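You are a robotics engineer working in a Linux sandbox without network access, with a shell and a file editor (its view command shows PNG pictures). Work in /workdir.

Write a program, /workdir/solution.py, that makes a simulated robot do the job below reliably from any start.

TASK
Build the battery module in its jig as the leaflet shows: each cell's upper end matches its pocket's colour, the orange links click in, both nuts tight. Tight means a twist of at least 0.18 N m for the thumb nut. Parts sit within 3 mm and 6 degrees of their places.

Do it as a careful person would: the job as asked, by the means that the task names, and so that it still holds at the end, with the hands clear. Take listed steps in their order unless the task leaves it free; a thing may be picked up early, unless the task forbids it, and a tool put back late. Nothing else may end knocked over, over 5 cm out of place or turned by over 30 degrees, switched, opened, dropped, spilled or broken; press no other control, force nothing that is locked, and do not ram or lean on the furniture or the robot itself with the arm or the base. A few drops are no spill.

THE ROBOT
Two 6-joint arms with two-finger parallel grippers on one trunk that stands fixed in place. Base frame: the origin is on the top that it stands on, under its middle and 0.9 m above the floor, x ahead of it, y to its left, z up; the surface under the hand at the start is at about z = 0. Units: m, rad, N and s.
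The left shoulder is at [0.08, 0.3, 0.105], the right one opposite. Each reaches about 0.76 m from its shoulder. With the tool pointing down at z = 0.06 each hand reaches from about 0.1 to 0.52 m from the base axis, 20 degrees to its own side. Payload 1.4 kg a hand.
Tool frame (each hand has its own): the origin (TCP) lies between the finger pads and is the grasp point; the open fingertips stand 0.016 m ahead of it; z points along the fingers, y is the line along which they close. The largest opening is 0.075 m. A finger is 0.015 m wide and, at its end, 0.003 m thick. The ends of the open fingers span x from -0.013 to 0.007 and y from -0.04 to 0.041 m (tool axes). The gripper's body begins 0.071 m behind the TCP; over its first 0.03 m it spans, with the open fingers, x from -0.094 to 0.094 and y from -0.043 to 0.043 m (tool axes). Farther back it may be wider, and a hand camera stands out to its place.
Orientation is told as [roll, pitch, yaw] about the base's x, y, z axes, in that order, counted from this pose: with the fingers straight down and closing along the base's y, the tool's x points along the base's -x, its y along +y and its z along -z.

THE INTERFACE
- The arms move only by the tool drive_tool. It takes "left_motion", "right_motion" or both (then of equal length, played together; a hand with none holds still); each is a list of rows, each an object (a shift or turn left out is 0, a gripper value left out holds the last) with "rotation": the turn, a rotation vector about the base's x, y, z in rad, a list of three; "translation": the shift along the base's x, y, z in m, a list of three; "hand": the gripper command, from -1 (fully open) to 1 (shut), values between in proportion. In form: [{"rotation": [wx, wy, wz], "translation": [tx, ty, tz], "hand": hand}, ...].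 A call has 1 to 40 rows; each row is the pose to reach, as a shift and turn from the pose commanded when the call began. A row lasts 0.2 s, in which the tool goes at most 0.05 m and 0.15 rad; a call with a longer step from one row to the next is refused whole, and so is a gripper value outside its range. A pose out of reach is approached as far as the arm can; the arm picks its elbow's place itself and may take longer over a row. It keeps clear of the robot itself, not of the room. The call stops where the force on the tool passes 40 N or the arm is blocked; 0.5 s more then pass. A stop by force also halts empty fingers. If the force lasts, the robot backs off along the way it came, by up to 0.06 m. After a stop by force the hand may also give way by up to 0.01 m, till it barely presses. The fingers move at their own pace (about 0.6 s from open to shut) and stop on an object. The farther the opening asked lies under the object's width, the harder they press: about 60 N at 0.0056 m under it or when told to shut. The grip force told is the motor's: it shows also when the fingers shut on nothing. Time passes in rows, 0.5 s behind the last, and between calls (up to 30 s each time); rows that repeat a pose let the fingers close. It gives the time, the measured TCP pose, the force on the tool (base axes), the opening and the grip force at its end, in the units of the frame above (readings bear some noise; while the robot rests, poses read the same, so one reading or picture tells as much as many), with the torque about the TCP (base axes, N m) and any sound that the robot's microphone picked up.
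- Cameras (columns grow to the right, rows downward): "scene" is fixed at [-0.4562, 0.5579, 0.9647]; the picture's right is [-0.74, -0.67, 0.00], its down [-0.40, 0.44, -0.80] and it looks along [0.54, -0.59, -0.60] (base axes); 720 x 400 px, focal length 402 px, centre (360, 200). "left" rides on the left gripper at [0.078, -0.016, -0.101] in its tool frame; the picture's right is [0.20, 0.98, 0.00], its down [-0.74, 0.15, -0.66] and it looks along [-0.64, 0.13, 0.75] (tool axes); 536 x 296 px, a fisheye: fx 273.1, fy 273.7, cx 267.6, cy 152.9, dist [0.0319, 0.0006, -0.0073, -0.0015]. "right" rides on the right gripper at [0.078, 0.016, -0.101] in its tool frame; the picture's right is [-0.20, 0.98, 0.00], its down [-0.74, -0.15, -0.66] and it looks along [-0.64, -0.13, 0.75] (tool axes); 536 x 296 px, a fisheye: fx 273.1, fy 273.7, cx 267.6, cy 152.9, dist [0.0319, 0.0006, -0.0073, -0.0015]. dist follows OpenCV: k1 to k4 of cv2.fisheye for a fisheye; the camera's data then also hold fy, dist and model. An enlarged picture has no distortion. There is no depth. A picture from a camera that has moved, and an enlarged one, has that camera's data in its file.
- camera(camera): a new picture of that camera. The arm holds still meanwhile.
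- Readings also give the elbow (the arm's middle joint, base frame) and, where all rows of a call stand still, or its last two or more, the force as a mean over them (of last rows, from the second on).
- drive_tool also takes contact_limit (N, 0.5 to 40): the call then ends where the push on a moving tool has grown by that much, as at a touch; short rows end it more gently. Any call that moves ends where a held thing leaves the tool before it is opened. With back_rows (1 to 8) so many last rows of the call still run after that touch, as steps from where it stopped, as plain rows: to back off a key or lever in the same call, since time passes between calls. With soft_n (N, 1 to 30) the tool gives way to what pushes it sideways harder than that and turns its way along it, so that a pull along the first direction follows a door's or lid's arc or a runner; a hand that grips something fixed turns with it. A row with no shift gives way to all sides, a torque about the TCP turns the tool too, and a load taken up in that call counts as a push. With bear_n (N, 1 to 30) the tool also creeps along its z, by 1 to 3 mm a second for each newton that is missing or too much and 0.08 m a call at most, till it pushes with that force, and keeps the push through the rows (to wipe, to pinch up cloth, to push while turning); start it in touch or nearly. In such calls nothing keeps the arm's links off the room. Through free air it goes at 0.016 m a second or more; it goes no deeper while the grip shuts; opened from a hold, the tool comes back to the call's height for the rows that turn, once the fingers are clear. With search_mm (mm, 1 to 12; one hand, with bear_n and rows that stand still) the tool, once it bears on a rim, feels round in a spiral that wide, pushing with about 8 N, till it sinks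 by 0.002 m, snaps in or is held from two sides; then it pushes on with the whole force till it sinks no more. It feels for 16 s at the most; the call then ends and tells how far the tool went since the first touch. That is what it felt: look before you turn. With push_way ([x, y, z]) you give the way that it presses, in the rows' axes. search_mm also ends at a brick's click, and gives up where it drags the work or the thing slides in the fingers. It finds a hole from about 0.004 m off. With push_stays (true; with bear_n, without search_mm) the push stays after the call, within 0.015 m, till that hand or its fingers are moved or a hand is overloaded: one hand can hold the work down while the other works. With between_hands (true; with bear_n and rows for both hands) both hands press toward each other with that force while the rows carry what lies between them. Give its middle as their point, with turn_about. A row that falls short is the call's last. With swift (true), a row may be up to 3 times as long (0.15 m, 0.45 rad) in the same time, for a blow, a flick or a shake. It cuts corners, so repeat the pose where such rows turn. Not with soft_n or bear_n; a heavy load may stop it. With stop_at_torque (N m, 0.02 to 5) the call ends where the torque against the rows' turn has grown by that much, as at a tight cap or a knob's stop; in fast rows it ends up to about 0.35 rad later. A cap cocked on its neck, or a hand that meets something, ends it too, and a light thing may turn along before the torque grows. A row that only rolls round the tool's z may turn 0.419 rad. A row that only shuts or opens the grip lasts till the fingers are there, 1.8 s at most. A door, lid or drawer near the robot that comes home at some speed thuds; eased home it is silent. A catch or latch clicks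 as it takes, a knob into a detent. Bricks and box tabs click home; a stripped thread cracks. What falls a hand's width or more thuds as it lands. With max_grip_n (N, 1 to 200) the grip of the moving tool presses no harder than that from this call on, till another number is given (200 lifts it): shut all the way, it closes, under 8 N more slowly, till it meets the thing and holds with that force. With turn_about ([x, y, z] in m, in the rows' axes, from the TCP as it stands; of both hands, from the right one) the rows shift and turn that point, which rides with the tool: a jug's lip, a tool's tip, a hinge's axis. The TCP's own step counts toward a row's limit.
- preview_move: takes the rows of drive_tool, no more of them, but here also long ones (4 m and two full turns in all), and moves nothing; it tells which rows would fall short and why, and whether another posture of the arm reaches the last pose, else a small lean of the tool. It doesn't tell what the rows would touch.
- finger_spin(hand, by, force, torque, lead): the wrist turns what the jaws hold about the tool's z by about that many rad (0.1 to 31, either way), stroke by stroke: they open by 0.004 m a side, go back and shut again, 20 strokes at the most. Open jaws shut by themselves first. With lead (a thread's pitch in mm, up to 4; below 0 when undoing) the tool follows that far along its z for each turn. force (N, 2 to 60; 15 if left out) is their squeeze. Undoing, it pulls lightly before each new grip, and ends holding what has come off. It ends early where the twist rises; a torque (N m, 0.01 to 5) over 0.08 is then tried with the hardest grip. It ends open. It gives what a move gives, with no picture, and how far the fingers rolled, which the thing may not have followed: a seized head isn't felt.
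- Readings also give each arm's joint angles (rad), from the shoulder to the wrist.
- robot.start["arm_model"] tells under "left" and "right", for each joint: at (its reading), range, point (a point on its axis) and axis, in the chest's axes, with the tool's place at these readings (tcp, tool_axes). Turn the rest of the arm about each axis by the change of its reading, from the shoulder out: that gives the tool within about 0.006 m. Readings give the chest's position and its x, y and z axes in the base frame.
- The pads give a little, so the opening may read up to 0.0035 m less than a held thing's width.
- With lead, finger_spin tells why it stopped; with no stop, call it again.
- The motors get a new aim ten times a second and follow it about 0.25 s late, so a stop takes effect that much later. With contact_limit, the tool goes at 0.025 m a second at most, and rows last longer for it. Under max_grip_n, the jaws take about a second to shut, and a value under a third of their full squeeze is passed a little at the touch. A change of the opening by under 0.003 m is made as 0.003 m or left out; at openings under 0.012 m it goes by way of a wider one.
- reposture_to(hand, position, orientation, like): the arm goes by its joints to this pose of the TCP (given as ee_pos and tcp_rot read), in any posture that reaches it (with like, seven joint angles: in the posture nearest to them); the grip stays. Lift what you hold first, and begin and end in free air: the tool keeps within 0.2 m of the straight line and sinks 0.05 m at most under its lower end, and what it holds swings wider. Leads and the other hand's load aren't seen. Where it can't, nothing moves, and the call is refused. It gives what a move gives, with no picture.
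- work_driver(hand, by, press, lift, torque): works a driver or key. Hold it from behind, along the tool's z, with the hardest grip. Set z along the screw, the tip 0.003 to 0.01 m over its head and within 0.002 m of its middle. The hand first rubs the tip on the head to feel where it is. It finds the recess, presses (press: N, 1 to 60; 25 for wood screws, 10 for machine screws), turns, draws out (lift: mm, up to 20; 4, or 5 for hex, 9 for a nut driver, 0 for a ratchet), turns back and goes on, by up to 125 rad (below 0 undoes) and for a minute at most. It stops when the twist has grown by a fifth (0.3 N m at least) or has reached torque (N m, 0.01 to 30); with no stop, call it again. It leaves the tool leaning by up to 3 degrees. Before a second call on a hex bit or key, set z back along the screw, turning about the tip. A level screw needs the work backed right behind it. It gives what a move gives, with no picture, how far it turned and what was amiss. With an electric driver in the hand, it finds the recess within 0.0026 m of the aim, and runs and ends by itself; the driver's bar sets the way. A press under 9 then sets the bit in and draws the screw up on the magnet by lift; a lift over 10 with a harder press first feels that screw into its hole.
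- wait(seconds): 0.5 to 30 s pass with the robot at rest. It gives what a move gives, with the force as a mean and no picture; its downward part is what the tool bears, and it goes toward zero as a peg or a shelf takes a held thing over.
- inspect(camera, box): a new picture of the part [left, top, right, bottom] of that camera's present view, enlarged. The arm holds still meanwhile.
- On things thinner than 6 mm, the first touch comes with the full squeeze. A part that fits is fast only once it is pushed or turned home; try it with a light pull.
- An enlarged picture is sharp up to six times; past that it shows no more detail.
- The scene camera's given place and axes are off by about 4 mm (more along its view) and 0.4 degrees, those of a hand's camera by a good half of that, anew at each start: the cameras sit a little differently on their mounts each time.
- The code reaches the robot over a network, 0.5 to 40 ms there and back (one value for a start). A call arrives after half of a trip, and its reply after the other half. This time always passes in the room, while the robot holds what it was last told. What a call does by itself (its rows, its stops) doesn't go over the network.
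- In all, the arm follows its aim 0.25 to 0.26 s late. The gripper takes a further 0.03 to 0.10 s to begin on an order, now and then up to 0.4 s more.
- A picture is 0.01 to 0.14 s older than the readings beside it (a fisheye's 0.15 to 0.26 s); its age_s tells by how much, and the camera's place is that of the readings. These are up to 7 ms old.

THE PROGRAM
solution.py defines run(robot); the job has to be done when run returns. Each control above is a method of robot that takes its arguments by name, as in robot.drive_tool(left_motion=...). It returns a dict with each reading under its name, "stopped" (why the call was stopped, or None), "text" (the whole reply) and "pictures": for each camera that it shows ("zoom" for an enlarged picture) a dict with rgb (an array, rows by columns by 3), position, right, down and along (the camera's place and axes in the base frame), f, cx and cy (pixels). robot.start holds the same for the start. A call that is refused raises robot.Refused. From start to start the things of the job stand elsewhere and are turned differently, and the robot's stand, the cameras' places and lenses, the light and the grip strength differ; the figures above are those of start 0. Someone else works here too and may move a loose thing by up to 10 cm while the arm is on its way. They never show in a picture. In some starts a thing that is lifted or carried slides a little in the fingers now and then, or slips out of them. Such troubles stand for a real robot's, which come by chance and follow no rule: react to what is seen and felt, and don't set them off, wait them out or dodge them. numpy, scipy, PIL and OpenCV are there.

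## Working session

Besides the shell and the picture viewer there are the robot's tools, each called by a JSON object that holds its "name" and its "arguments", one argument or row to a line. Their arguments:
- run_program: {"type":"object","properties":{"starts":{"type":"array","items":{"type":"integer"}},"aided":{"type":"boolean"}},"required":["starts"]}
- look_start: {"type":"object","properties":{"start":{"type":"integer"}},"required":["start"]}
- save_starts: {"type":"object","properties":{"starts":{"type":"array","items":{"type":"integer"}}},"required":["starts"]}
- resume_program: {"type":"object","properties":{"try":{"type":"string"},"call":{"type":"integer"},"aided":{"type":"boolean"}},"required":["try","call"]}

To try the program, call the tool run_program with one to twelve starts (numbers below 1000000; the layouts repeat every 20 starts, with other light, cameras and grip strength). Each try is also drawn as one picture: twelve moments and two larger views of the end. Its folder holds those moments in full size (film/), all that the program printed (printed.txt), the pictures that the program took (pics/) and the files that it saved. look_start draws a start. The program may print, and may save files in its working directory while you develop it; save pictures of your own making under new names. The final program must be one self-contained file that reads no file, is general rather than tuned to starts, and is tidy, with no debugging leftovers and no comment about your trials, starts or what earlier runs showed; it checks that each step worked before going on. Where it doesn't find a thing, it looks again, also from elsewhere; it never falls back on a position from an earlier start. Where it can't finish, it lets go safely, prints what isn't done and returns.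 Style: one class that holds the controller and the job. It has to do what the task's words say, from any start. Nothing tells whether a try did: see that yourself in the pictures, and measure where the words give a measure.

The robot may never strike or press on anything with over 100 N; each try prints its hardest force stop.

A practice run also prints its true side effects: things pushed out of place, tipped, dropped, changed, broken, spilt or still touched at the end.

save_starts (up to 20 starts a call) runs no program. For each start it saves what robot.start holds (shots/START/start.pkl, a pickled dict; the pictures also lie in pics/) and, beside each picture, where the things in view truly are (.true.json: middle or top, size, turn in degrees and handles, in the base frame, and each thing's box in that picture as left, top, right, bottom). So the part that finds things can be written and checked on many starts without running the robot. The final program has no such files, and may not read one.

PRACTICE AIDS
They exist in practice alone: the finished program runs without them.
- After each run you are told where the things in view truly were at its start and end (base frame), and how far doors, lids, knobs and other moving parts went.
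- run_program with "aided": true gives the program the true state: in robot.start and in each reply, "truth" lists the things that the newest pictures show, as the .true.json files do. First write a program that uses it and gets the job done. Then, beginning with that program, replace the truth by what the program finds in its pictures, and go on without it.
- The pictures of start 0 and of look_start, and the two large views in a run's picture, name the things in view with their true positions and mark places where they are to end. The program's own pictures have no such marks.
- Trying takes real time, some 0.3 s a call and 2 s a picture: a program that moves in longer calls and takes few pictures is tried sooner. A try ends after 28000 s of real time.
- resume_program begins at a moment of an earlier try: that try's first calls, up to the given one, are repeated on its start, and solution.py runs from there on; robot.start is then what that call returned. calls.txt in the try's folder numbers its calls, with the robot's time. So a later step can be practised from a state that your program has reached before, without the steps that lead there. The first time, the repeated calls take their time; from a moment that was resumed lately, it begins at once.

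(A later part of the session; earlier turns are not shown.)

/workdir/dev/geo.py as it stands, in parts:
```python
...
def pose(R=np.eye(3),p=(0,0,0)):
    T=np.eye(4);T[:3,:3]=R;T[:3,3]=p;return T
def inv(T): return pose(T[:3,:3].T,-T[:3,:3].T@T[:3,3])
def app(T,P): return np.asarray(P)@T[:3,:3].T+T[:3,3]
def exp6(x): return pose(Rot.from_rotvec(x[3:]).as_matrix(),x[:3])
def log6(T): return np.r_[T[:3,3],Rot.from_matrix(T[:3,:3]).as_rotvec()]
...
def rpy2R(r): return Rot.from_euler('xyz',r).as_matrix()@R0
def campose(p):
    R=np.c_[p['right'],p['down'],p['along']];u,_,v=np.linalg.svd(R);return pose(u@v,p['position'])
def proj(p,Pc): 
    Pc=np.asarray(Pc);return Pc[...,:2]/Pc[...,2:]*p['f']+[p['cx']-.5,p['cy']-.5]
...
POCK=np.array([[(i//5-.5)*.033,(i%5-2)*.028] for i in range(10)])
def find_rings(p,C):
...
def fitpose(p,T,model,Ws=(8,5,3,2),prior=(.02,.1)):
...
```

```bash
cd /workdir/dev; cat > err3.py <<'E'
exec(open('err1.py').read().split('out={}')[0])
for s in (6,4):
    L,st=pickle.load(open(f'../runs/006_start{s}/log.pkl','rb'))
    p=L[0]['pic'];C=campose(p);idx,uv=find_rings(p,C);P=np.c_[POCK[idx]+[.256,.127],np.full(len(idx),.031)]
    r=least_squares(lambda x:np.r_[(proj(p,app(exp6(x)@inv(C),P))-uv).ravel(),x[:3]*30,x[3:]*10],np.zeros(6))
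    T,n,H=fitpose(p,exp6(r.x)@inv(C),model);D=inv(T)@inv(C);ref=None
    for l in L[1:56]:
        p=l['pic'];C=campose(p);T,n,H=fitpose(p,inv(D@C),model,(20,12,8,5,3,2));D=inv(T)@inv(C)
        rd=np.array(l['read']['left_ee_pos']);tr=app(D,rd);yaw=l['read']['left_tcp_rot'][2];e=np.degrees(log6(D)[3:])
        if ref is None: ref=tr-rd;c0=l['cmd'];e0=e
        if s==6 or l['tag'][:3] in('ax5','dit'):print(l['tag'],n,'cmd',np.round((l['cmd']-c0)*1000,1),'read',np.round((rd-c0)*1000,1),'true-read',np.round((tr-rd-ref)*1000,1),'yaw',round(np.degrees(yaw),1),np.round(e-e0,1))
E
python3 err3.py
```

```text
down 396 cmd [0. 0. 0.] read [-1.2 -0.5  0.4] true-read [0. 0. 0.] yaw 0.1 [0. 0. 0.]
ax0+1 408 cmd [1. 0. 0.] read [-0.9  0.   0.3] true-read [-0.2 -0.2 -2.7] yaw 0.1 [-0.1 -0.2 -0. ]
ax0+1 383 cmd [2. 0. 0.] read [ 0.7 -0.6  0.4] true-read [-1.1  0.3 -2.5] yaw 0.2 [-0.1 -0.1 -0. ]
ax0+1 399 cmd [3. 0. 0.] read [2.1 0.4 0.6] true-read [-0.4 -1.4 -2.6] yaw 0.2 [-0.1 -0.1 -0. ]
ax0+1 415 cmd [4. 0. 0.] read [ 3.1 -0.6  0.4] true-read [ 0.  -0.3 -2. ] yaw 0.2 [-0.1 -0.1  0. ]
ax0+1 400 cmd [5. 0. 0.] read [ 4.6 -0.7  0.4] true-read [-0.8 -1.3 -2.4] yaw 0.2 [-0.1 -0.1  0. ]
ax0-1 409 cmd [4. 0. 0.] read [ 4.5 -0.6  0.5] true-read [ 0.  -0.5 -2.6] yaw 0.2 [-0.1 -0.1  0.1]
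ax0-1 417 cmd [3. 0. 0.] read [ 3.5 -1.  -0.3] true-read [ 0.9  0.4 -1.9] yaw 0.1 [-0.1 -0.1  0.2]
ax0-1 404 cmd [2. 0. 0.] read [ 3.4 -0.6 -0.4] true-read [ 0.4  0.5 -2.7] yaw 0.1 [-0.1 -0.1  0.2]
ax0-1 415 cmd [1. 0. 0.] read [ 2.4 -0.6 -1. ] true-read [ 0.7  0.4 -2.5] yaw 0.1 [-0.1 -0.1  0.2]
ax0-1 396 cmd [0. 0. 0.] read [ 0.9 -0.7 -1. ] true-read [ 1.3  0.4 -2.2] yaw 0.1 [-0.1 -0.2  0.3]
ax0-1 400 cmd [-1.  0.  0.] read [-0.2 -0.2 -0.9] true-read [ 1.3  0.5 -2.3] yaw 0.1 [-0.1 -0.2  0.2]
ax0-1 407 cmd [-2.  0.  0.] read [-0.7 -0.2 -0.5] true-read [ 1.   0.8 -2.5] yaw 0.1 [-0.1 -0.1  0.2]
ax1+1 396 cmd [-2.  1.  0.] read [-1.   0.5  0.2] true-read [ 0.8  0.3 -2.4] yaw 0.1 [-0.1 -0.1  0.2]
ax1+1 404 cmd [-2.  2.  0.] read [-1.7  1.5 -0.1] true-read [ 0.5  0.1 -2.5] yaw 0.2 [-0.1 -0.2  0.1]
ax1+1 400 cmd [-2.  3.  0.] read [-1.8  1.5 -0.1] true-read [ 0.4  0.2 -2.5] yaw 0.2 [-0.1 -0.2  0.1]
ax1+1 402 cmd [-2.  4.  0.] read [-1.6  2.  -0.3] true-read [ 0.1 -0.1 -2.6] yaw 0.2 [-0.  -0.1  0.1]
ax1+1 399 cmd [-2.  5.  0.] read [-2.3  3.3 -0.7] true-read [-0.1 -0.2 -2.7] yaw 0.2 [-0.1 -0.1  0. ]
ax1-1 371 cmd [-2.  4.  0.] read [-2.3  3.3 -0.7] true-read [-0.  -0.3 -2.7] yaw 0.2 [ 0. -0.  0.]
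ax1-1 398 cmd [-2.  3.  0.] read [-2.4  3.3 -0.7] true-read [-0.  -0.2 -2.7] yaw 0.2 [-0.1 -0.2  0.1]
ax1-1 392 cmd [-2.  2.  0.] read [-2.2  2.9 -0.5] true-read [ 0.1  0.1 -2.6] yaw 0.1 [-0.1 -0.1  0. ]
ax1-1 391 cmd [-2.  1.  0.] read [-2.6  1.8 -0.5] true-read [ 1.1  0.7 -2.4] yaw 0.0 [-0.1 -0.1  0.2]
ax1-1 395 cmd [-2.  0.  0.] read [-2.1  0.8  0.4] true-read [ 0.8  0.6 -2.4] yaw 0.1 [-0.1 -0.2  0.2]
ax1-1 358 cmd [-2. -1.  0.] read [-1.7 -0.3  0.7] true-read [ 0.8  1.2 -2.7] yaw 0.0 [ 0.  -0.1  0.3]
ax1-1 392 cmd [-2. -2.  0.] read [-2.2 -1.   0.5] true-read [ 0.7  0.5 -2.6] yaw 0.0 [-0.1 -0.1  0.2]
ax2+1 408 cmd [-2. -2.  1.] read [-1.8 -1.5  1.7] true-read [ 0.8  0.6 -2.6] yaw 0.0 [-0.1 -0.1  0.2]
ax2+1 404 cmd [-2. -2.  2.] read [-1.8 -1.4  1.7] true-read [ 0.7  0.5 -2.6] yaw 0.0 [-0.1 -0.1  0.2]
ax2+1 398 cmd [-2. -2.  3.] read [-1.8 -2.   3.2] true-read [ 0.8  0.8 -2.6] yaw 0.1 [-0.1 -0.1  0.2]
ax2+1 403 cmd [-2. -2.  4.] read [-2.3 -1.6  4.1] true-read [ 0.9  0.3 -3. ] yaw 0.1 [-0.1 -0.2  0.2]
ax2+1 411 cmd [-2. -2.  5.] read [-2.  -1.6  4.9] true-read [ 0.3  0.7 -3.5] yaw 0.1 [-0.1 -0.1  0.2]
ax2-1 407 cmd [-2. -2.  4.] read [-2.2 -2.7  4.9] true-read [ 1.2  0.9 -2.6] yaw 0.1 [-0.  -0.   0.2]
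ax2-1 395 cmd [-2. -2.  3.] read [-1.8 -2.6  4.4] true-read [ 0.7  0.5 -2.7] yaw 0.1 [-0.1 -0.1  0.2]
ax2-1 410 cmd [-2. -2.  2.] read [-1.8 -2.5  3.2] true-read [ 0.7  0.4 -2.3] yaw 0.1 [-0.1 -0.1  0.2]
ax2-1 418 cmd [-2. -2.  1.] read [-1.7 -2.6  3.2] true-read [ 0.7  0.4 -2.3] yaw 0.1 [-0.1 -0.1  0.2]
ax2-1 377 cmd [-2. -2.  0.] read [-2.2 -1.8  1.1] true-read [ 0.6  0.5 -2.6] yaw 0.1 [-0.1 -0.1  0.2]
ax2-1 392 cmd [-2. -2. -1.] read [-1.3 -2.2  0.7] true-read [ 0.4  0.4 -2.3] yaw 0.2 [-0.1 -0.1  0.1]
ax2-1 385 cmd [-2. -2. -2.] read [-1.5 -2.6 -0.6] true-read [ 0.6  0.4 -2.3] yaw 0.2 [-0.1 -0.1  0.2]
ax5+1 387 cmd [-2. -2. -2.] read [-1.8 -1.6 -1.7] true-read [ 0.5  0.2 -2.1] yaw 0.6 [-0.  -0.1 -0.4]
ax5+1 388 cmd [-2. -2. -2.] read [-2.1 -1.8 -1.7] true-read [ 0.3  0.2 -2.4] yaw 0.9 [-0.  -0.1 -0.3]
ax5+1 387 cmd [-2. -2. -2.] read [-2.1 -2.1 -1.8] true-read [ 0.3 -0.1 -2.6] yaw 1.2 [-0.  -0.2 -0. ]
ax5+1 399 cmd [-2. -2. -2.] read [-2.  -2.4 -1.9] true-read [ 0.4 -0.3 -2.4] yaw 1.4 [-0.  -0.1 -0. ]
ax5+1 403 cmd [-2. -2. -2.] read [-1.7 -2.2 -1.9] true-read [ 0.1 -0.  -2.4] yaw 1.9 [-0.  -0.1 -0.1]
ax5-1 388 cmd [-2. -2. -2.] read [-1.8 -2.3 -1.9] true-read [ 0.2  0.  -2.5] yaw 1.8 [-0.  -0.2  0.1]
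ax5-1 402 cmd [-2. -2. -2.] read [-1.9 -2.2 -1.9] true-read [ 0.4  0.1 -2.3] yaw 1.4 [-0.  -0.1  0.2]
ax5-1 393 cmd [-2. -2. -2.] read [-2.  -1.8 -1.9] true-read [ 0.4  0.2 -2.5] yaw 1.1 [-0.1 -0.1  0.2]
ax5-1 391 cmd [-2. -2. -2.] read [-2.1 -1.8 -1.9] true-read [ 0.4  0.3 -2.4] yaw 0.8 [-0.1 -0.1  0.1]
ax5-1 388 cmd [-2. -2. -2.] read [-2.4 -1.8 -1.9] true-read [ 0.8  0.5 -2.6] yaw 0.3 [-0.1 -0.1  0.3]
ax5-1 393 cmd [-2. -2. -2.] read [-2.3 -1.4 -1.9] true-read [ 0.7  0.2 -2.6] yaw -0.2 [-0.1 -0.1  0.4]
ax5-1 388 cmd [-2. -2. -2.] read [-2.3 -1.3 -2. ] true-read [ 0.5  0.6 -2.4] yaw -0.7 [-0.1 -0.1  0.5]
dither 407 cmd [ 1. -2. -2.] read [ 0.5 -1.5 -3.3] true-read [ 0.8  0.  -2.8] yaw -1.0 [-0.1 -0.2  0.3]
dither 375 cmd [ 1.  1. -2.] read [ 0.8  1.6 -2.5] true-read [ 0.8  0.4 -2.7] yaw -0.9 [ 0.  -0.1  0.2]
dither 400 cmd [-1. -1. -2.] read [-1.2 -1.1 -2.4] true-read [ 0.7  0.7 -2.6] yaw -1.0 [ 0.  -0.   0.2]
dither 387 cmd [-2. -1.  0.] read [-2.4  0.   0.2] true-read [ 0.   0.2 -2.6] yaw -0.9 [-0.  -0.2  0.1]
dither 400 cmd [-2. -2.  0.] read [-1.8 -1.2 -0.6] true-read [ 0.4  0.1 -2.4] yaw -0.7 [-0.  -0.1  0. ]
dither 400 cmd [-1. -1. -2.] read [-1.1 -1.3 -1.9] true-read [ 0.7  0.9 -2.5] yaw -0.9 [ 0.  -0.1  0.2]
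ax5+1 434 cmd [-2. -2. -2.] read [-2.4 -1.7 -1.5] true-read [ 0.5  0.7 -2. ] yaw 0.2 [-0.1 -0.2  0.1]
ax5+1 435 cmd [-2. -2. -2.] read [-1.5 -2.  -2.6] true-read [ 0.7  0.6 -2.1] yaw 0.8 [ 0.1 -0.2  0.1]
ax5+1 446 cmd [-2. -2. -2.] read [-1.7 -1.9 -2.5] true-read [ 0.7  0.3 -2.2] yaw 1.0 [-0.  -0.1  0. ]
ax5+1 458 cmd [-2. -2. -2.] read [-1.4 -1.8 -2.5] true-read [ 0.3  0.  -1.9] yaw 1.5 [-0.  -0.2 -0.1]
ax5+1 447 cmd [-2. -2. -2.] read [-1.9 -2.4 -2.3] true-read [ 0.4  0.6 -2.2] yaw 2.0 [ 0.  -0.1 -0.3]
ax5-1 452 cmd [-2. -2. -2.] read [-2.  -2.3 -2.3] true-read [ 0.5  0.4 -2.2] yaw 1.9 [ 0.  -0.2  0. ]
ax5-1 435 cmd [-2. -2. -2.] read [-2.1 -2.3 -2.3] true-read [ 0.8  0.5 -2.1] yaw 1.5 [ 0.  -0.2  0.1]
ax5-1 451 cmd [-2. -2. -2.] read [-1.5 -1.5 -2.2] true-read [ 0.4  0.1 -2.1] yaw 1.3 [ 0.1 -0.1  0.1]
ax5-1 446 cmd [-2. -2. -2.] read [-2.4 -2.1 -2.2] true-read [ 1.3  0.9 -2.1] yaw 0.8 [-0.1 -0.2  0.4]
ax5-1 448 cmd [-2. -2. -2.] read [-2.3 -1.7 -2.2] true-read [ 0.9  0.8 -2. ] yaw 0.3 [-0.  -0.1  0.2]
ax5-1 438 cmd [-2. -2. -2.] read [-2.5 -1.5 -2.3] true-read [ 1.1  0.8 -2. ] yaw -0.1 [-0.  -0.2  0.3]
ax5-1 430 cmd [-2. -2. -2.] read [-2.3 -1.4 -2.3] true-read [ 0.8  1.  -2.1] yaw -0.6 [-0.  -0.2  0.5]
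dither 440 cmd [ 1. -2. -2.] read [ 0.7 -1.9 -1.2] true-read [ 0.8  0.6 -2. ] yaw -0.9 [-0.1 -0.1  0.1]
dither 430 cmd [ 1.  1. -2.] read [ 1.6  1.1 -1.9] true-read [-0.1  0.3 -1.6] yaw -0.8 [0.1 0.  0.1]
dither 443 cmd [-1. -1. -2.] read [-1.7 -1.  -1.6] true-read [ 1.4  1.  -2.1] yaw -1.1 [-0.1 -0.2  0.1]
dither 445 cmd [-2. -1.  0.] read [-2.5 -0.3  0.6] true-read [ 0.5  0.1 -2.1] yaw -1.0 [ 0.  -0.1  0.1]
dither 427 cmd [-2. -2.  0.] read [-2.3 -2.8 -0.1] true-read [ 0.9  0.9 -2.1] yaw -0.9 [ 0.  -0.1  0.1]
dither 427 cmd [-1. -1. -2.] read [-1.1 -0.2 -2.2] true-read [ 0.6 -0.3 -1.8] yaw -0.8 [-0.  -0.2 -0. ]
```

```bash
cd /workdir/dev; cat > fing2.py <<'E'
from geo import *
np.set_printoptions(precision=2)
def mount(l):
    r=l['read'];h=l['h'];return inv(pose(rpy2R(r[h+'_tcp_rot']),r[h+'_ee_pos']))@campose(l['pic'])
D=[];Mn={}
for s in (1,2,3,4,5,6,7,9,10,12):
    L,_=pickle.load(open(f'../runs/005_start{s}/log.pkl','rb'))
    for h,ks in(('left',range(5)),('right',range(5,10))):
        Ms=np.array([mount(l) for l in L if l['h']==h]);M=np.median(Ms,0);u,_,v=np.linalg.svd(M[:3,:3]);M[:3,:3]=u@v
        print(s,h,M[:3,3]*1000,np.degrees(Rot.from_matrix(M[:3,:3]).as_euler('zyx')),L[ks[0]]['pic']['f'],L[ks[0]]['pic']['cx'],L[ks[0]]['pic']['cy'])
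        D.append((M,[(L[k]['pic'],L[k]['read'][h+'_width']) for k in ks]))
pickle.dump(D,open('fingD.pkl','wb'))
E
python3 fing2.py
```

```text
1 left [  78.24  -16.48 -101.02] [ 74.61 -40.06 -10.08] 340.9 266.9 377.5
1 right [ 78.64  15.48 -99.96] [105.32 -40.08  10.  ] 340.9 266.9 377.5
2 left [  78.43  -16.48 -100.97] [ 74.64 -40.02 -10.04] 340.9 266.9 377.5
2 right [ 78.87  15.76 -99.8 ] [105.39 -40.04  10.05] 340.9 266.9 377.5
3 left [  77.99  -16.2  -101.  ] [ 74.65 -39.97 -10.1 ] 340.9 266.9 377.5
3 right [ 77.5   16.29 -99.88] [105.33 -40.08   9.87] 340.9 266.9 377.5
4 left [  78.23  -15.93 -101.03] [ 74.67 -40.03 -10.03] 340.9 266.9 377.5
4 right [ 77.99  16.84 -99.85] [105.38 -40.02   9.99] 340.9 266.9 377.5
5 left [  78.02  -16.65 -101.27] [ 74.61 -40.   -10.08] 340.9 266.9 377.5
5 right [ 77.95  15.22 -99.68] [105.36 -40.09   9.94] 340.9 266.9 377.5
6 left [  78.33  -16.45 -101.08] [ 74.49 -39.95 -10.1 ] 340.9 266.9 377.5
6 right [ 78.63  15.61 -99.93] [105.17 -40.     9.84] 340.9 266.9 377.5
7 left [  77.92  -16.21 -101.09] [ 74.66 -39.97 -10.01] 340.9 266.9 377.5
7 right [ 77.51  15.93 -99.96] [105.37 -40.01   9.95] 340.9 266.9 377.5
9 left [  78.52  -16.41 -101.26] [ 74.62 -39.99 -10.  ] 340.9 266.9 377.5
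9 right [ 79.26  15.85 -99.56] [105.36 -39.96  10.02] 340.9 266.9 377.5
10 left [  78.5   -16.45 -101.12] [ 74.73 -40.05  -9.94] 340.9 266.9 377.5
10 right [ 78.7   15.53 -99.8 ] [105.46 -40.04  10.12] 340.9 266.9 377.5
12 left [  77.94  -16.53 -101.2 ] [ 74.62 -40.04 -10.  ] 340.9 266.9 377.5
12 right [ 77.79  15.45 -99.75] [105.34 -40.01  10.04] 340.9 266.9 377.5
```

```bash
cd /workdir; ls; ls dev runs; cat dev/geo.py; cat dev/head.py
```

```text
dev
lay.py
mont.py
pics
runs
shots
solution.py
start0
dev:
T1.pkl
T2.pkl
err1.pkl
err1.py
err2.py
err3.py
fing.py
fing2.py
fingD.pkl
fit1.py
fit2.py
geo.py
head.py

runs:
002_start1
003_start0
004_start0
005_start1
005_start10
005_start12
005_start2
005_start3
005_start4
005_start5
005_start6
005_start7
005_start9
006_start4
006_start6
import numpy as np, cv2, pickle
from scipy.spatial.transform import Rotation as Rot
from scipy.optimize import least_squares
np.set_printoptions(precision=2,suppress=True,linewidth=160)
def pose(R=np.eye(3),p=(0,0,0)):
    T=np.eye(4);T[:3,:3]=R;T[:3,3]=p;return T
def inv(T): return pose(T[:3,:3].T,-T[:3,:3].T@T[:3,3])
def app(T,P): return np.asarray(P)@T[:3,:3].T+T[:3,3]
def exp6(x): return pose(Rot.from_rotvec(x[3:]).as_matrix(),x[:3])
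def log6(T): return np.r_[T[:3,3],Rot.from_matrix(T[:3,:3]).as_rotvec()]
R0=np.diag([-1.,1,-1])
def rpy2R(r): return Rot.from_euler('xyz',r).as_matrix()@R0
def campose(p):
    R=np.c_[p['right'],p['down'],p['along']];u,_,v=np.linalg.svd(R);return pose(u@v,p['position'])
def proj(p,Pc): 
    Pc=np.asarray(Pc);return Pc[...,:2]/Pc[...,2:]*p['f']+[p['cx']-.5,p['cy']-.5]
def rays(p,uv):
    uv=np.asarray(uv,float);return np.c_[(uv-[p['cx']-.5,p['cy']-.5])/p['f'],np.ones(len(uv))]
LUM=np.array([1,1,1])/3;RED=np.array([1,-.5,-.5]);BLUE=np.array([-.7,-.3,1]);ORG=np.array([1,0,-1.]);GRN=np.array([-.5,1,-.5]);YEL=np.array([.5,.5,-1])
def circle(c,r,w,n=24):
    a=np.arange(n)*2*np.pi/n;O=np.c_[np.cos(a),np.sin(a),0*a]
    return np.c_[c+r*O,np.c_[-O[:,1],O[:,0],0*a],O,np.tile(w,(n,1))]
def seg(a,b,o,w,n=10):
    a=np.array(a,float);b=np.array(b,float);t=(np.arange(n)[:,None]+.5)/n;d=(b-a)/np.linalg.norm(b-a)
    return np.c_[a+t*(b-a),np.tile(np.r_[d,o,w],(n,1))]
def rect(c,hx,hy,w,nx=8,ny=20):
    c=np.array(c)
    return np.vstack([seg(c+[s*hx,-hy,0],c+[s*hx,hy,0],[s,0,0],w,ny) for s in(-1,1)]+[seg(c+[-hx,s*hy,0],c+[hx,s*hy,0],[0,s,0],w,nx) for s in(-1,1)])
def cyl(c,r,z0,z1,eye,w,n=8):
    d=eye[:2]-np.array(c[:2]);D=np.linalg.norm(d);a0=np.arctan2(d[1],d[0]);out=[]
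    for s in(-1,1):
        a=a0+s*np.arccos(min(1,r/D));o=np.array([np.cos(a),np.sin(a),0]);b=np.array([c[0],c[1],0])+r*o
        out.append(seg(b+[0,0,z0],b+[0,0,z1],o,w,n))
    return np.vstack(out)
def match(p,T,E,W,thr=6):
    img=p.setdefault('_f',cv2.GaussianBlur(p['rgb'].astype(np.float32),(0,0),.7))
    uv=proj(p,app(T,E[:,:3]));t=proj(p,app(T,E[:,:3]+1e-4*E[:,3:6]))-uv;o=proj(p,app(T,E[:,:3]+1e-4*E[:,6:9]))-uv
    n=np.c_[t[:,1],-t[:,0]];n/=np.linalg.norm(n,axis=1)[:,None];n*=np.sign((n*o).sum(1))[:,None]
    s=np.arange(-W-1,W+1.01,.5);q=(uv[:,None]+s[None,:,None]*n[:,None]).astype(np.float32)
    pr=cv2.remap(img,q[...,0],q[...,1],cv2.INTER_LINEAR,borderMode=cv2.BORDER_REPLICATE)
    v=(pr*E[:,None,9:12]).sum(2);g=v[:,:-2]-v[:,2:];s=s[1:-1]
    k=np.argmax(g[:,1:-1]*(1-.3*(s[1:-1]/W)**2),1)+1;i=np.arange(len(k))
    a,b,c=g[i,k-1],g[i,k],g[i,k+1];d=s[k]+.5*np.clip(.5*(a-c)/np.minimum(a-2*b+c,-1e-6),-1,1)
    ok=(b>thr)&(b>=a)&(b>=c)&(uv>2).all(1)&(uv<533).all(1)
    return uv+d[:,None]*n,n,ok
def draw(p,items,sc=2):
    im=cv2.resize(p['rgb'][...,::-1].copy(),None,fx=sc,fy=sc,interpolation=cv2.INTER_CUBIC)
    for uv,col in items:
        for u in uv:
            if np.abs(u).max()<5000: cv2.circle(im,tuple(np.round(((u+.5)*sc-.5)*16).astype(int)),16,col,-1,cv2.LINE_AA,4)
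    return im
def toplane(p,C,uv,z):
    d=rays(p,uv)@C[:3,:3].T;return C[:3,3]+d*((z-C[2,3])/np.minimum(d[:,2],-1e-3))[:,None]
POCK=np.array([[(i//5-.5)*.033,(i%5-2)*.028] for i in range(10)])
def find_rings(p,C):
    im=cv2.GaussianBlur(p['rgb'].astype(np.float32),(0,0),1);R,G,B=im.transpose(2,0,1);out=[]
    for col,m in enumerate([(R>1.35*G+8)&(R>1.3*B),(B>1.22*G+8)&(B>1.4*R)]):
        for c in cv2.findContours(m.astype(np.uint8),cv2.RETR_EXTERNAL,cv2.CHAIN_APPROX_NONE)[0]:
            if len(c)<30:continue
            P=toplane(p,C,c[:,0],.031)[:,:2].astype(np.float32);ctr,r=cv2.minEnclosingCircle(P*1000)
            if 11<r<16.5 and cv2.contourArea(cv2.convexHull(P*1000))>.75*np.pi*r*r: out.append((ctr[0]/1000,ctr[1]/1000,col))
    out=np.array(out);z=out[:,0]+1j*out[:,1];g=POCK[:,0]+1j*POCK[:,1];best=(0,)
    for a in range(len(z)):
        for b in range(len(z)):
            s=(z[b]-z[a])/(.028j)
            if out[a,2]==out[b,2] or not .85<abs(s)<1.15 or s.real<0:continue
            for k in (0,1,2,3,5,6,7,8):
                if k%2!=out[a,2]:continue
                pr=z[a]+(g-g[k])*s;D=np.abs(pr[:,None]-z)+(np.arange(10)[:,None]%2!=out[:,2]);ok=D.min(1)<.007
                if ok.sum()>best[0]:best=(ok.sum(),np.where(ok)[0],D.argmin(1)[ok])
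    return best[1],proj(p,app(inv(C),np.c_[out[best[2],:2],np.full(best[0],.031)]))
def fitpose(p,T,model,Ws=(8,5,3,2),prior=(.02,.1)):
    T0=T
    for W in Ws:
        E=model(inv(T)[:3,3]);Pc=app(T,E[:,:3]);E=E[Pc[:,2]>.03];q,n,ok=match(p,T,E,W,8)
        uv=np.clip(np.round(proj(p,app(T,E[:,:3]))).astype(int),0,535)
        ok&=~p.get('mask',np.zeros((536,536),bool))[uv[:,1],uv[:,0]]
        for it in range(4):
            Pc=app(T,E[ok,:3]);r=((proj(p,Pc)-q[ok])*n[ok]).sum(1)
            g=np.c_[n[ok],-(n[ok]*Pc[:,:2]).sum(1)/Pc[:,2]]*p['f']/Pc[:,2:];J=np.c_[g,np.cross(Pc,g)]
            w=1/(1+(r/(W/6))**2);Pr=np.diag([1/prior[0]**2]*3+[1/prior[1]**2]*3)
            H=J.T@(J*w[:,None])+Pr;T=exp6(-np.linalg.solve(H,J.T@(w*r)+Pr@log6(T@inv(T0))))@T
    return T,(np.abs(r)<.7).sum(),H
def fk(m,q):
    T=np.eye(4);ax=[];pt=[]
    for i in (0,1,3,4,5,6):
        a=np.array(m['axis'][i]);a/=np.linalg.norm(a);c=np.array(m['point'][i])+[0,0,.105];ax.append(T[:3,:3]@a);pt.append(app(T,c))
        R=Rot.from_rotvec(a*(q[i]-m['at'][i])).as_matrix();T=T@pose(R,c-R@c)
    return T@pose(np.array(m['tool_axes']).T,np.array(m['tcp'])+[0,0,.105]),np.array(ax),np.array(pt)
import numpy as np, pickle, os, time
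from scipy.spatial.transform import Rotation as Rot
R0=np.diag([-1.,1,-1])
def rpy2R(r): return Rot.from_euler('xyz',r).as_matrix()@R0
class A:
    def __init__(s,robot):
        s.r=robot; s.last=robot.start; s.log=[]
        s.cmd={h:(np.array(robot.start[h+'_ee_pos']),rpy2R(robot.start[h+'_tcp_rot'])) for h in('left','right')}
    def move(s,h,p,rpy,hand=None,**k):
        p0,Q0=s.cmd[h]; Q=rpy2R(rpy); d=np.array(p)-p0; w=Rot.from_matrix(Q@Q0.T).as_rotvec()
        n=int(max(np.ceil(np.linalg.norm(d)/.03),np.ceil(np.linalg.norm(w)/.12),1))
        rows=[dict(translation=list(d*i/n),rotation=list(w*i/n)) for i in range(1,n+1)]
        if hand is not None:
            for r in rows:r['hand']=hand
        s.last=s.r.drive_tool(**{h+'_motion':rows},**k); s.cmd[h]=(np.array(p),Q)
        if 0: print(h,p,rpy,'->',s.last[h+'_ee_pos'],s.last[h+'_tcp_rot'],s.last[h+'_wrist_force'],s.last['stopped'],[l for l in s.last['text'].split('\n') if 'reach' in l])
        return s.last
    def look(s,h,box):
        t=time.time()
        r=s.r.inspect(camera=h,box=box); z=r['pictures']['zoom']
        if 0: print('  look',len(s.log),box,z['rgb'].shape,z['f'],z['cx'],z['cy'],round(time.time()-t,2))
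        s.log.append(dict(h=h,pic=z,box=box,read={k:v for k,v in s.last.items() if k!='pictures'}))
        return r
```

View /workdir/start0/pics/000_scene.png

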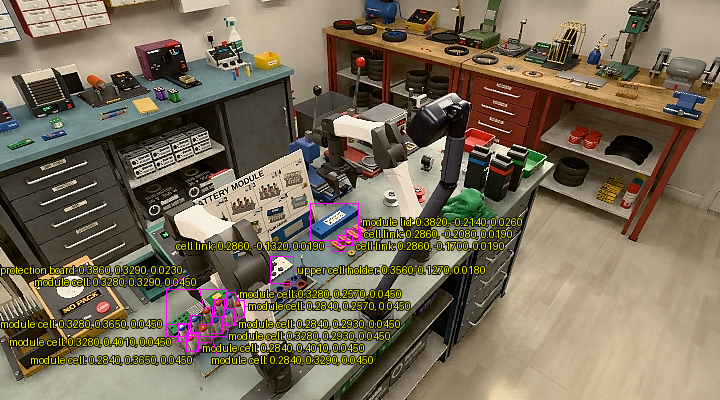

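```bash
cd /workdir; cat dev/err3.py; echo ------; cat dev/fing2.py; echo -----; cat dev/fit2.py; echo ----; cat solution.py; ls runs/005_start2 runs/005_start2/pics | head -80
```

```text
exec(open('err1.py').read().split('out={}')[0])
for s in (6,4):
    L,st=pickle.load(open(f'../runs/006_start{s}/log.pkl','rb'))
    p=L[0]['pic'];C=campose(p);idx,uv=find_rings(p,C);P=np.c_[POCK[idx]+[.256,.127],np.full(len(idx),.031)]
    r=least_squares(lambda x:np.r_[(proj(p,app(exp6(x)@inv(C),P))-uv).ravel(),x[:3]*30,x[3:]*10],np.zeros(6))
    T,n,H=fitpose(p,exp6(r.x)@inv(C),model);D=inv(T)@inv(C);ref=None
    for l in L[1:56]:
        p=l['pic'];C=campose(p);T,n,H=fitpose(p,inv(D@C),model,(20,12,8,5,3,2));D=inv(T)@inv(C)
        rd=np.array(l['read']['left_ee_pos']);tr=app(D,rd);yaw=l['read']['left_tcp_rot'][2];e=np.degrees(log6(D)[3:])
        if ref is None: ref=tr-rd;c0=l['cmd'];e0=e
        if s==6 or l['tag'][:3] in('ax5','dit'):print(l['tag'],n,'cmd',np.round((l['cmd']-c0)*1000,1),'read',np.round((rd-c0)*1000,1),'true-read',np.round((tr-rd-ref)*1000,1),'yaw',round(np.degrees(yaw),1),np.round(e-e0,1))
------
from geo import *
np.set_printoptions(precision=2)
def mount(l):
    r=l['read'];h=l['h'];return inv(pose(rpy2R(r[h+'_tcp_rot']),r[h+'_ee_pos']))@campose(l['pic'])
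D=[];Mn={}
for s in (1,2,3,4,5,6,7,9,10,12):
    L,_=pickle.load(open(f'../runs/005_start{s}/log.pkl','rb'))
    for h,ks in(('left',range(5)),('right',range(5,10))):
        Ms=np.array([mount(l) for l in L if l['h']==h]);M=np.median(Ms,0);u,_,v=np.linalg.svd(M[:3,:3]);M[:3,:3]=u@v
        print(s,h,M[:3,3]*1000,np.degrees(Rot.from_matrix(M[:3,:3]).as_euler('zyx')),L[ks[0]]['pic']['f'],L[ks[0]]['pic']['cx'],L[ks[0]]['pic']['cy'])
        D.append((M,[(L[k]['pic'],L[k]['read'][h+'_width']) for k in ks]))
pickle.dump(D,open('fingD.pkl','wb'))
-----
exec(open('fit1.py').read().split('T={}')[0])
T,_=pickle.load(open('T1.pkl','rb'))
off={3:(0,0),4:(536,0),5:(1072,0),6:(0,536),7:(536,536),8:(1072,536)}
M={3:dict(mm=(106,353),mp=(395,393),pp=(375,456),tr=(44,340),tl=(471,401),sr=(87,283),sl=(434,332)),4:dict(mp=(915,433),pp=(897,489),sr=(636,353)),
5:dict(mm=(1408,388),mp=(1530,15),tr=(1292,478),tl=(1356,10),sr=(1299,408)),6:dict(mm=(274,990),pm=(349,998),mp=(336,721),pp=(450,741),tl=(149,807),sr=(170,1018),sl=(174,752)),
7:dict(mm=(782,902),pm=(834,957),sr=(703,849)),8:dict(mm=(1152,753),pm=(1083,817),mp=(1361,975),pp=(1299,1006),tr=(1226,750),sr=(1252,710))}
def pts(g): return dict(mm=(.326,.032,.024),mp=(.326,.222,.024),pp=(.386,.222,.024),pm=(.386,.032,.024),tr=(g['jx'],g['jy']-g['posty'],g['tz']),tl=(g['jx'],g['jy']+g['posty'],g['tz']),sr=(g['jx'],g['jy']-g['posty'],g['pz']),sl=(g['jx'],g['jy']+g['posty'],g['pz']))
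free=['jx','jy','py','px','zr','posty','tz','pz'];ks=list(T)
def f(x):
    g=dict(par,**dict(zip(free,x)));o=[]
    for j,k in enumerate(ks):
        p=L[k]['pic'];Tk=exp6(x[len(free)+6*j:][:6])@T[k];ox,oy,d=C[k]
        o.append((proj(p,app(Tk,rings(g)[list(d)]))-(np.array(list(d.values()),float)-[ox,oy])).ravel())
        o.append((proj(p,app(Tk,[pts(g)[n] for n in M[k]]))-(np.array(list(M[k].values()),float)-off[k])).ravel())
    return np.concatenate(o)
r=least_squares(f,np.r_[[par[n] for n in free],np.zeros(6*len(ks))],x_scale=.01);print(dict(zip(free,r.x.round(4))),np.abs(r.fun).max())
par.update(zip(free,r.x))
for j,k in enumerate(ks): T[k]=exp6(r.x[len(free)+6*j:][:6])@T[k]
par.update(hpy=par['py'],hpx=par['px'],sy=par['posty'],ro=.0128,ri=.011)
def model(g,eye):
    E={};R=rings(g)
    E['ro']=np.vstack([circle(c,g['ro'],RED if i%2==0 else BLUE) for i,c in enumerate(R)])
    E['ri']=np.vstack([circle(c,g['ri'],-(RED if i%2==0 else BLUE)) for i,c in enumerate(R)])
    E['fl']=np.vstack([circle(np.r_[c[:2],g['fz']],g['fr'],np.array([0,1.,0]),8) for i,c in enumerate(R)])
    E['hold']=rect([.356,.127,.024],.03,.095,LUM)
    E['holes']=np.vstack([circle(np.array([.356+(i//5-.5)*g['hpx'],.127+(i%5-2)*g['hpy'],.024]),g['hr'],-LUM) for i in range(10)])
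    E['sh']=np.vstack([circle(np.array([.356,.127+s*g['sy'],.024]),g['sr'],-LUM,12) for s in(-1,1)])
    E['post']=np.vstack([cyl([g['jx'],g['jy']+s*g['posty']],g['pr'],.04,g['pz'],eye,-LUM) for s in(-1,1)])
    E['stud']=np.vstack([cyl([g['jx'],g['jy']+s*g['posty']],g['tr'],g['pz']+.015,g['tz']-.015,eye,-LUM) for s in(-1,1)])
    return E
free=['jx','jy','py','px','zr','ro','ri','fz','fr','hpx','hpy','hr','sy','sr','posty','pr','tr']
for W in (6,4,3,2):
    ms={};eyes={k:inv(T[k])[:3,3] for k in ks}
    for k in ks: ms[k]=match(L[k]['pic'],T[k],np.vstack(list(model(par,eyes[k]).values())),W,8)
    def f(x):
        g=dict(par,**dict(zip(free,x)));o=[]
        for j,k in enumerate(ks):
            q,n,ok=ms[k];E=np.vstack(list(model(g,eyes[k]).values()))
            o.append(((proj(L[k]['pic'],app(exp6(x[len(free)+6*j:][:6])@T[k],E[:,:3]))-q)*n).sum(1)[ok])
        return np.concatenate(o)
    r=least_squares(f,np.r_[[par[n] for n in free],np.zeros(6*len(ks))],x_scale=.01,loss='cauchy',f_scale=W/6,max_nfev=15)
    print({a:round(float(b),5) for a,b in zip(free,r.x)},np.median(np.abs(r.fun)))
    par.update(zip(free,r.x))
    for j,k in enumerate(ks): T[k]=exp6(r.x[len(free)+6*j:][:6])@T[k]
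for k in ks:
    p=L[k]['pic'];D=inv(T[k]);C0=campose(p);print(k,D[:3,3]-C0[:3,3],np.degrees(Rot.from_matrix(D[:3,:3]@C0[:3,:3].T).as_rotvec()))
    cv2.imwrite(f'../pics/f{k}.png',draw(p,[(proj(p,app(T[k],np.vstack(list(model(par,eyes[k]).values()))[:,:3])),(0,255,0))],2))
pickle.dump((T,par),open('T2.pkl','wb'))
----
import numpy as np, pickle, os, time
from scipy.spatial.transform import Rotation as Rot
R0=np.diag([-1.,1,-1])
def rpy2R(r): return Rot.from_euler('xyz',r).as_matrix()@R0
class A:
    def __init__(s,robot):
        s.r=robot; s.last=robot.start; s.log=[]
        s.cmd={h:(np.array(robot.start[h+'_ee_pos']),rpy2R(robot.start[h+'_tcp_rot'])) for h in('left','right')}
    def move(s,h,p,rpy,hand=None,**k):
        p0,Q0=s.cmd[h]; Q=rpy2R(rpy); d=np.array(p)-p0; w=Rot.from_matrix(Q@Q0.T).as_rotvec()
        n=int(max(np.ceil(np.linalg.norm(d)/.03),np.ceil(np.linalg.norm(w)/.12),1))
        rows=[dict(translation=list(d*i/n),rotation=list(w*i/n)) for i in range(1,n+1)]
        if hand is not None:
            for r in rows:r['hand']=hand
        s.last=s.r.drive_tool(**{h+'_motion':rows},**k); s.cmd[h]=(np.array(p),Q)
        if 0: print(h,p,rpy,'->',s.last[h+'_ee_pos'],s.last[h+'_tcp_rot'],s.last[h+'_wrist_force'],s.last['stopped'],[l for l in s.last['text'].split('\n') if 'reach' in l])
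        return s.last
    def look(s,h,box):
        t=time.time()
        r=s.r.inspect(camera=h,box=box); z=r['pictures']['zoom']
        if 0: print('  look',len(s.log),box,z['rgb'].shape,z['f'],z['cx'],z['cy'],round(time.time()-t,2))
        s.log.append(dict(h=h,pic=z,box=box,read={k:v for k,v in s.last.items() if k!='pictures'}))
        return r
def run(robot):
    a=A(robot);B=[100,0,436,170]
    def look(tag):
        a.look('left',B);a.log[-1]['tag']=tag;a.log[-1]['cmd']=a.cmd['left'][0].copy()
    def rows(ds,**k):
        a.last=robot.drive_tool(left_motion=[dict(translation=list(map(float,d[:3])),rotation=list(map(float,d[3:]))) for d in ds],**k)
        p,Q=a.cmd['left'];a.cmd['left']=(p+ds[-1][:3],Rot.from_rotvec(ds[-1][3:]).as_matrix()@Q)
    a.move('left',[.30,.30,.165],[0,0,0]);a.move('left',[.26,.127,.165],[0,0,0]);look('ref')
    a.move('left',[.26,.127,.10],[0,0,0],hand=1);look('down')
    for ax in (0,1,2,5):
        for s in [1]*5+[-1]*7:
            d=np.zeros(6);d[ax]=s*(.001 if ax<3 else .008);rows([d]);look(f'ax{ax}{s:+d}')
    for k in range(6):
        d=np.array([[.003,0,0],[0,.003,0],[-.002,-.002,0],[-.001,0,.002],[0,-.001,0],[.001,.001,-.002]][k]+[0,0,0.])
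        amp=np.array([.004,.004,.004,.015,.015,.03])
        rows([d+amp*(-1)**(i//2)*(1-(i//2)/7) for i in range(14)]+[d]);look('dither')
    a.move('left',[.26,.127,.165],[0,0,0]);a.move('left',[.29,-.01,.165],[0,0,0]);a.move('left',[.29,-.01,.05],[0,0,-1.2]);a.look('left',[0,0,536,200])
    a.move('left',[.29,-.01,.16],[0,0,-1.2]);a.move('left',[.309,.127,.16],[0,0,-1.57]);a.move('left',[.356,.127,.06],[0,0,-1.57]);look('above')
    rows([np.array([0,0,-.002*i,0,0,0]) for i in range(1,21)],contact_limit=6);look('touch');print(a.last['text'],a.last['stopped'])
    for k in range(4):
        rows([np.array([0,0,-.001,0,0,0])]*3);look('push');print(a.last['left_ee_pos'],a.last['left_wrist_force'],a.last['stopped'])
    for k in range(5):
        rows([np.array([0,0,.002,0,0,0])]*3);look('up');print(a.last['left_ee_pos'],a.last['left_wrist_force'],a.last['stopped'])
    rows([np.array([0,0,.03,0,0,0])])
    pickle.dump((a.log,{k:v for k,v in robot.start.items() if k!='pictures'}),open('log.pkl','wb'))
runs/005_start2:
calls.txt
film
film.png
log.pkl
pics
printed.txt
solution.py

runs/005_start2/pics:
000_left.json
000_left.png
000_right.json
000_right.png
000_scene.json
000_scene.png
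006_zoom.json
006_zoom.png
009_zoom.json
009_zoom.png
013_zoom.json
013_zoom.png
016_zoom.json
016_zoom.png
019_zoom.json
019_zoom.png
024_zoom.json
024_zoom.png
028_zoom.json
028_zoom.png
031_zoom.json
031_zoom.png
034_zoom.json
034_zoom.png
038_zoom.json
038_zoom.png
043_zoom.json
043_zoom.png
045_zoom.json
045_zoom.png
047_zoom.json
047_zoom.png
049_zoom.json
049_zoom.png
051_zoom.json
051_zoom.png
054_zoom.json
054_zoom.png
056_zoom.json
056_zoom.png
058_zoom.json
058_zoom.png
060_zoom.json
060_zoom.png
063_zoom.json
063_zoom.png
065_zoom.json
065_zoom.png
068_zoom.json
068_zoom.png
070_zoom.json
070_zoom.png
072_zoom.json
072_zoom.png
074_zoom.json
074_zoom.png
077_zoom.json
077_zoom.png
079_zoom.json
079_zoom.png
081_zoom.json
081_zoom.png
083_zoom.json
083_zoom.png
086_zoom.json
086_zoom.png
088_zoom.json
088_zoom.png
090_zoom.json
090_zoom.png
```

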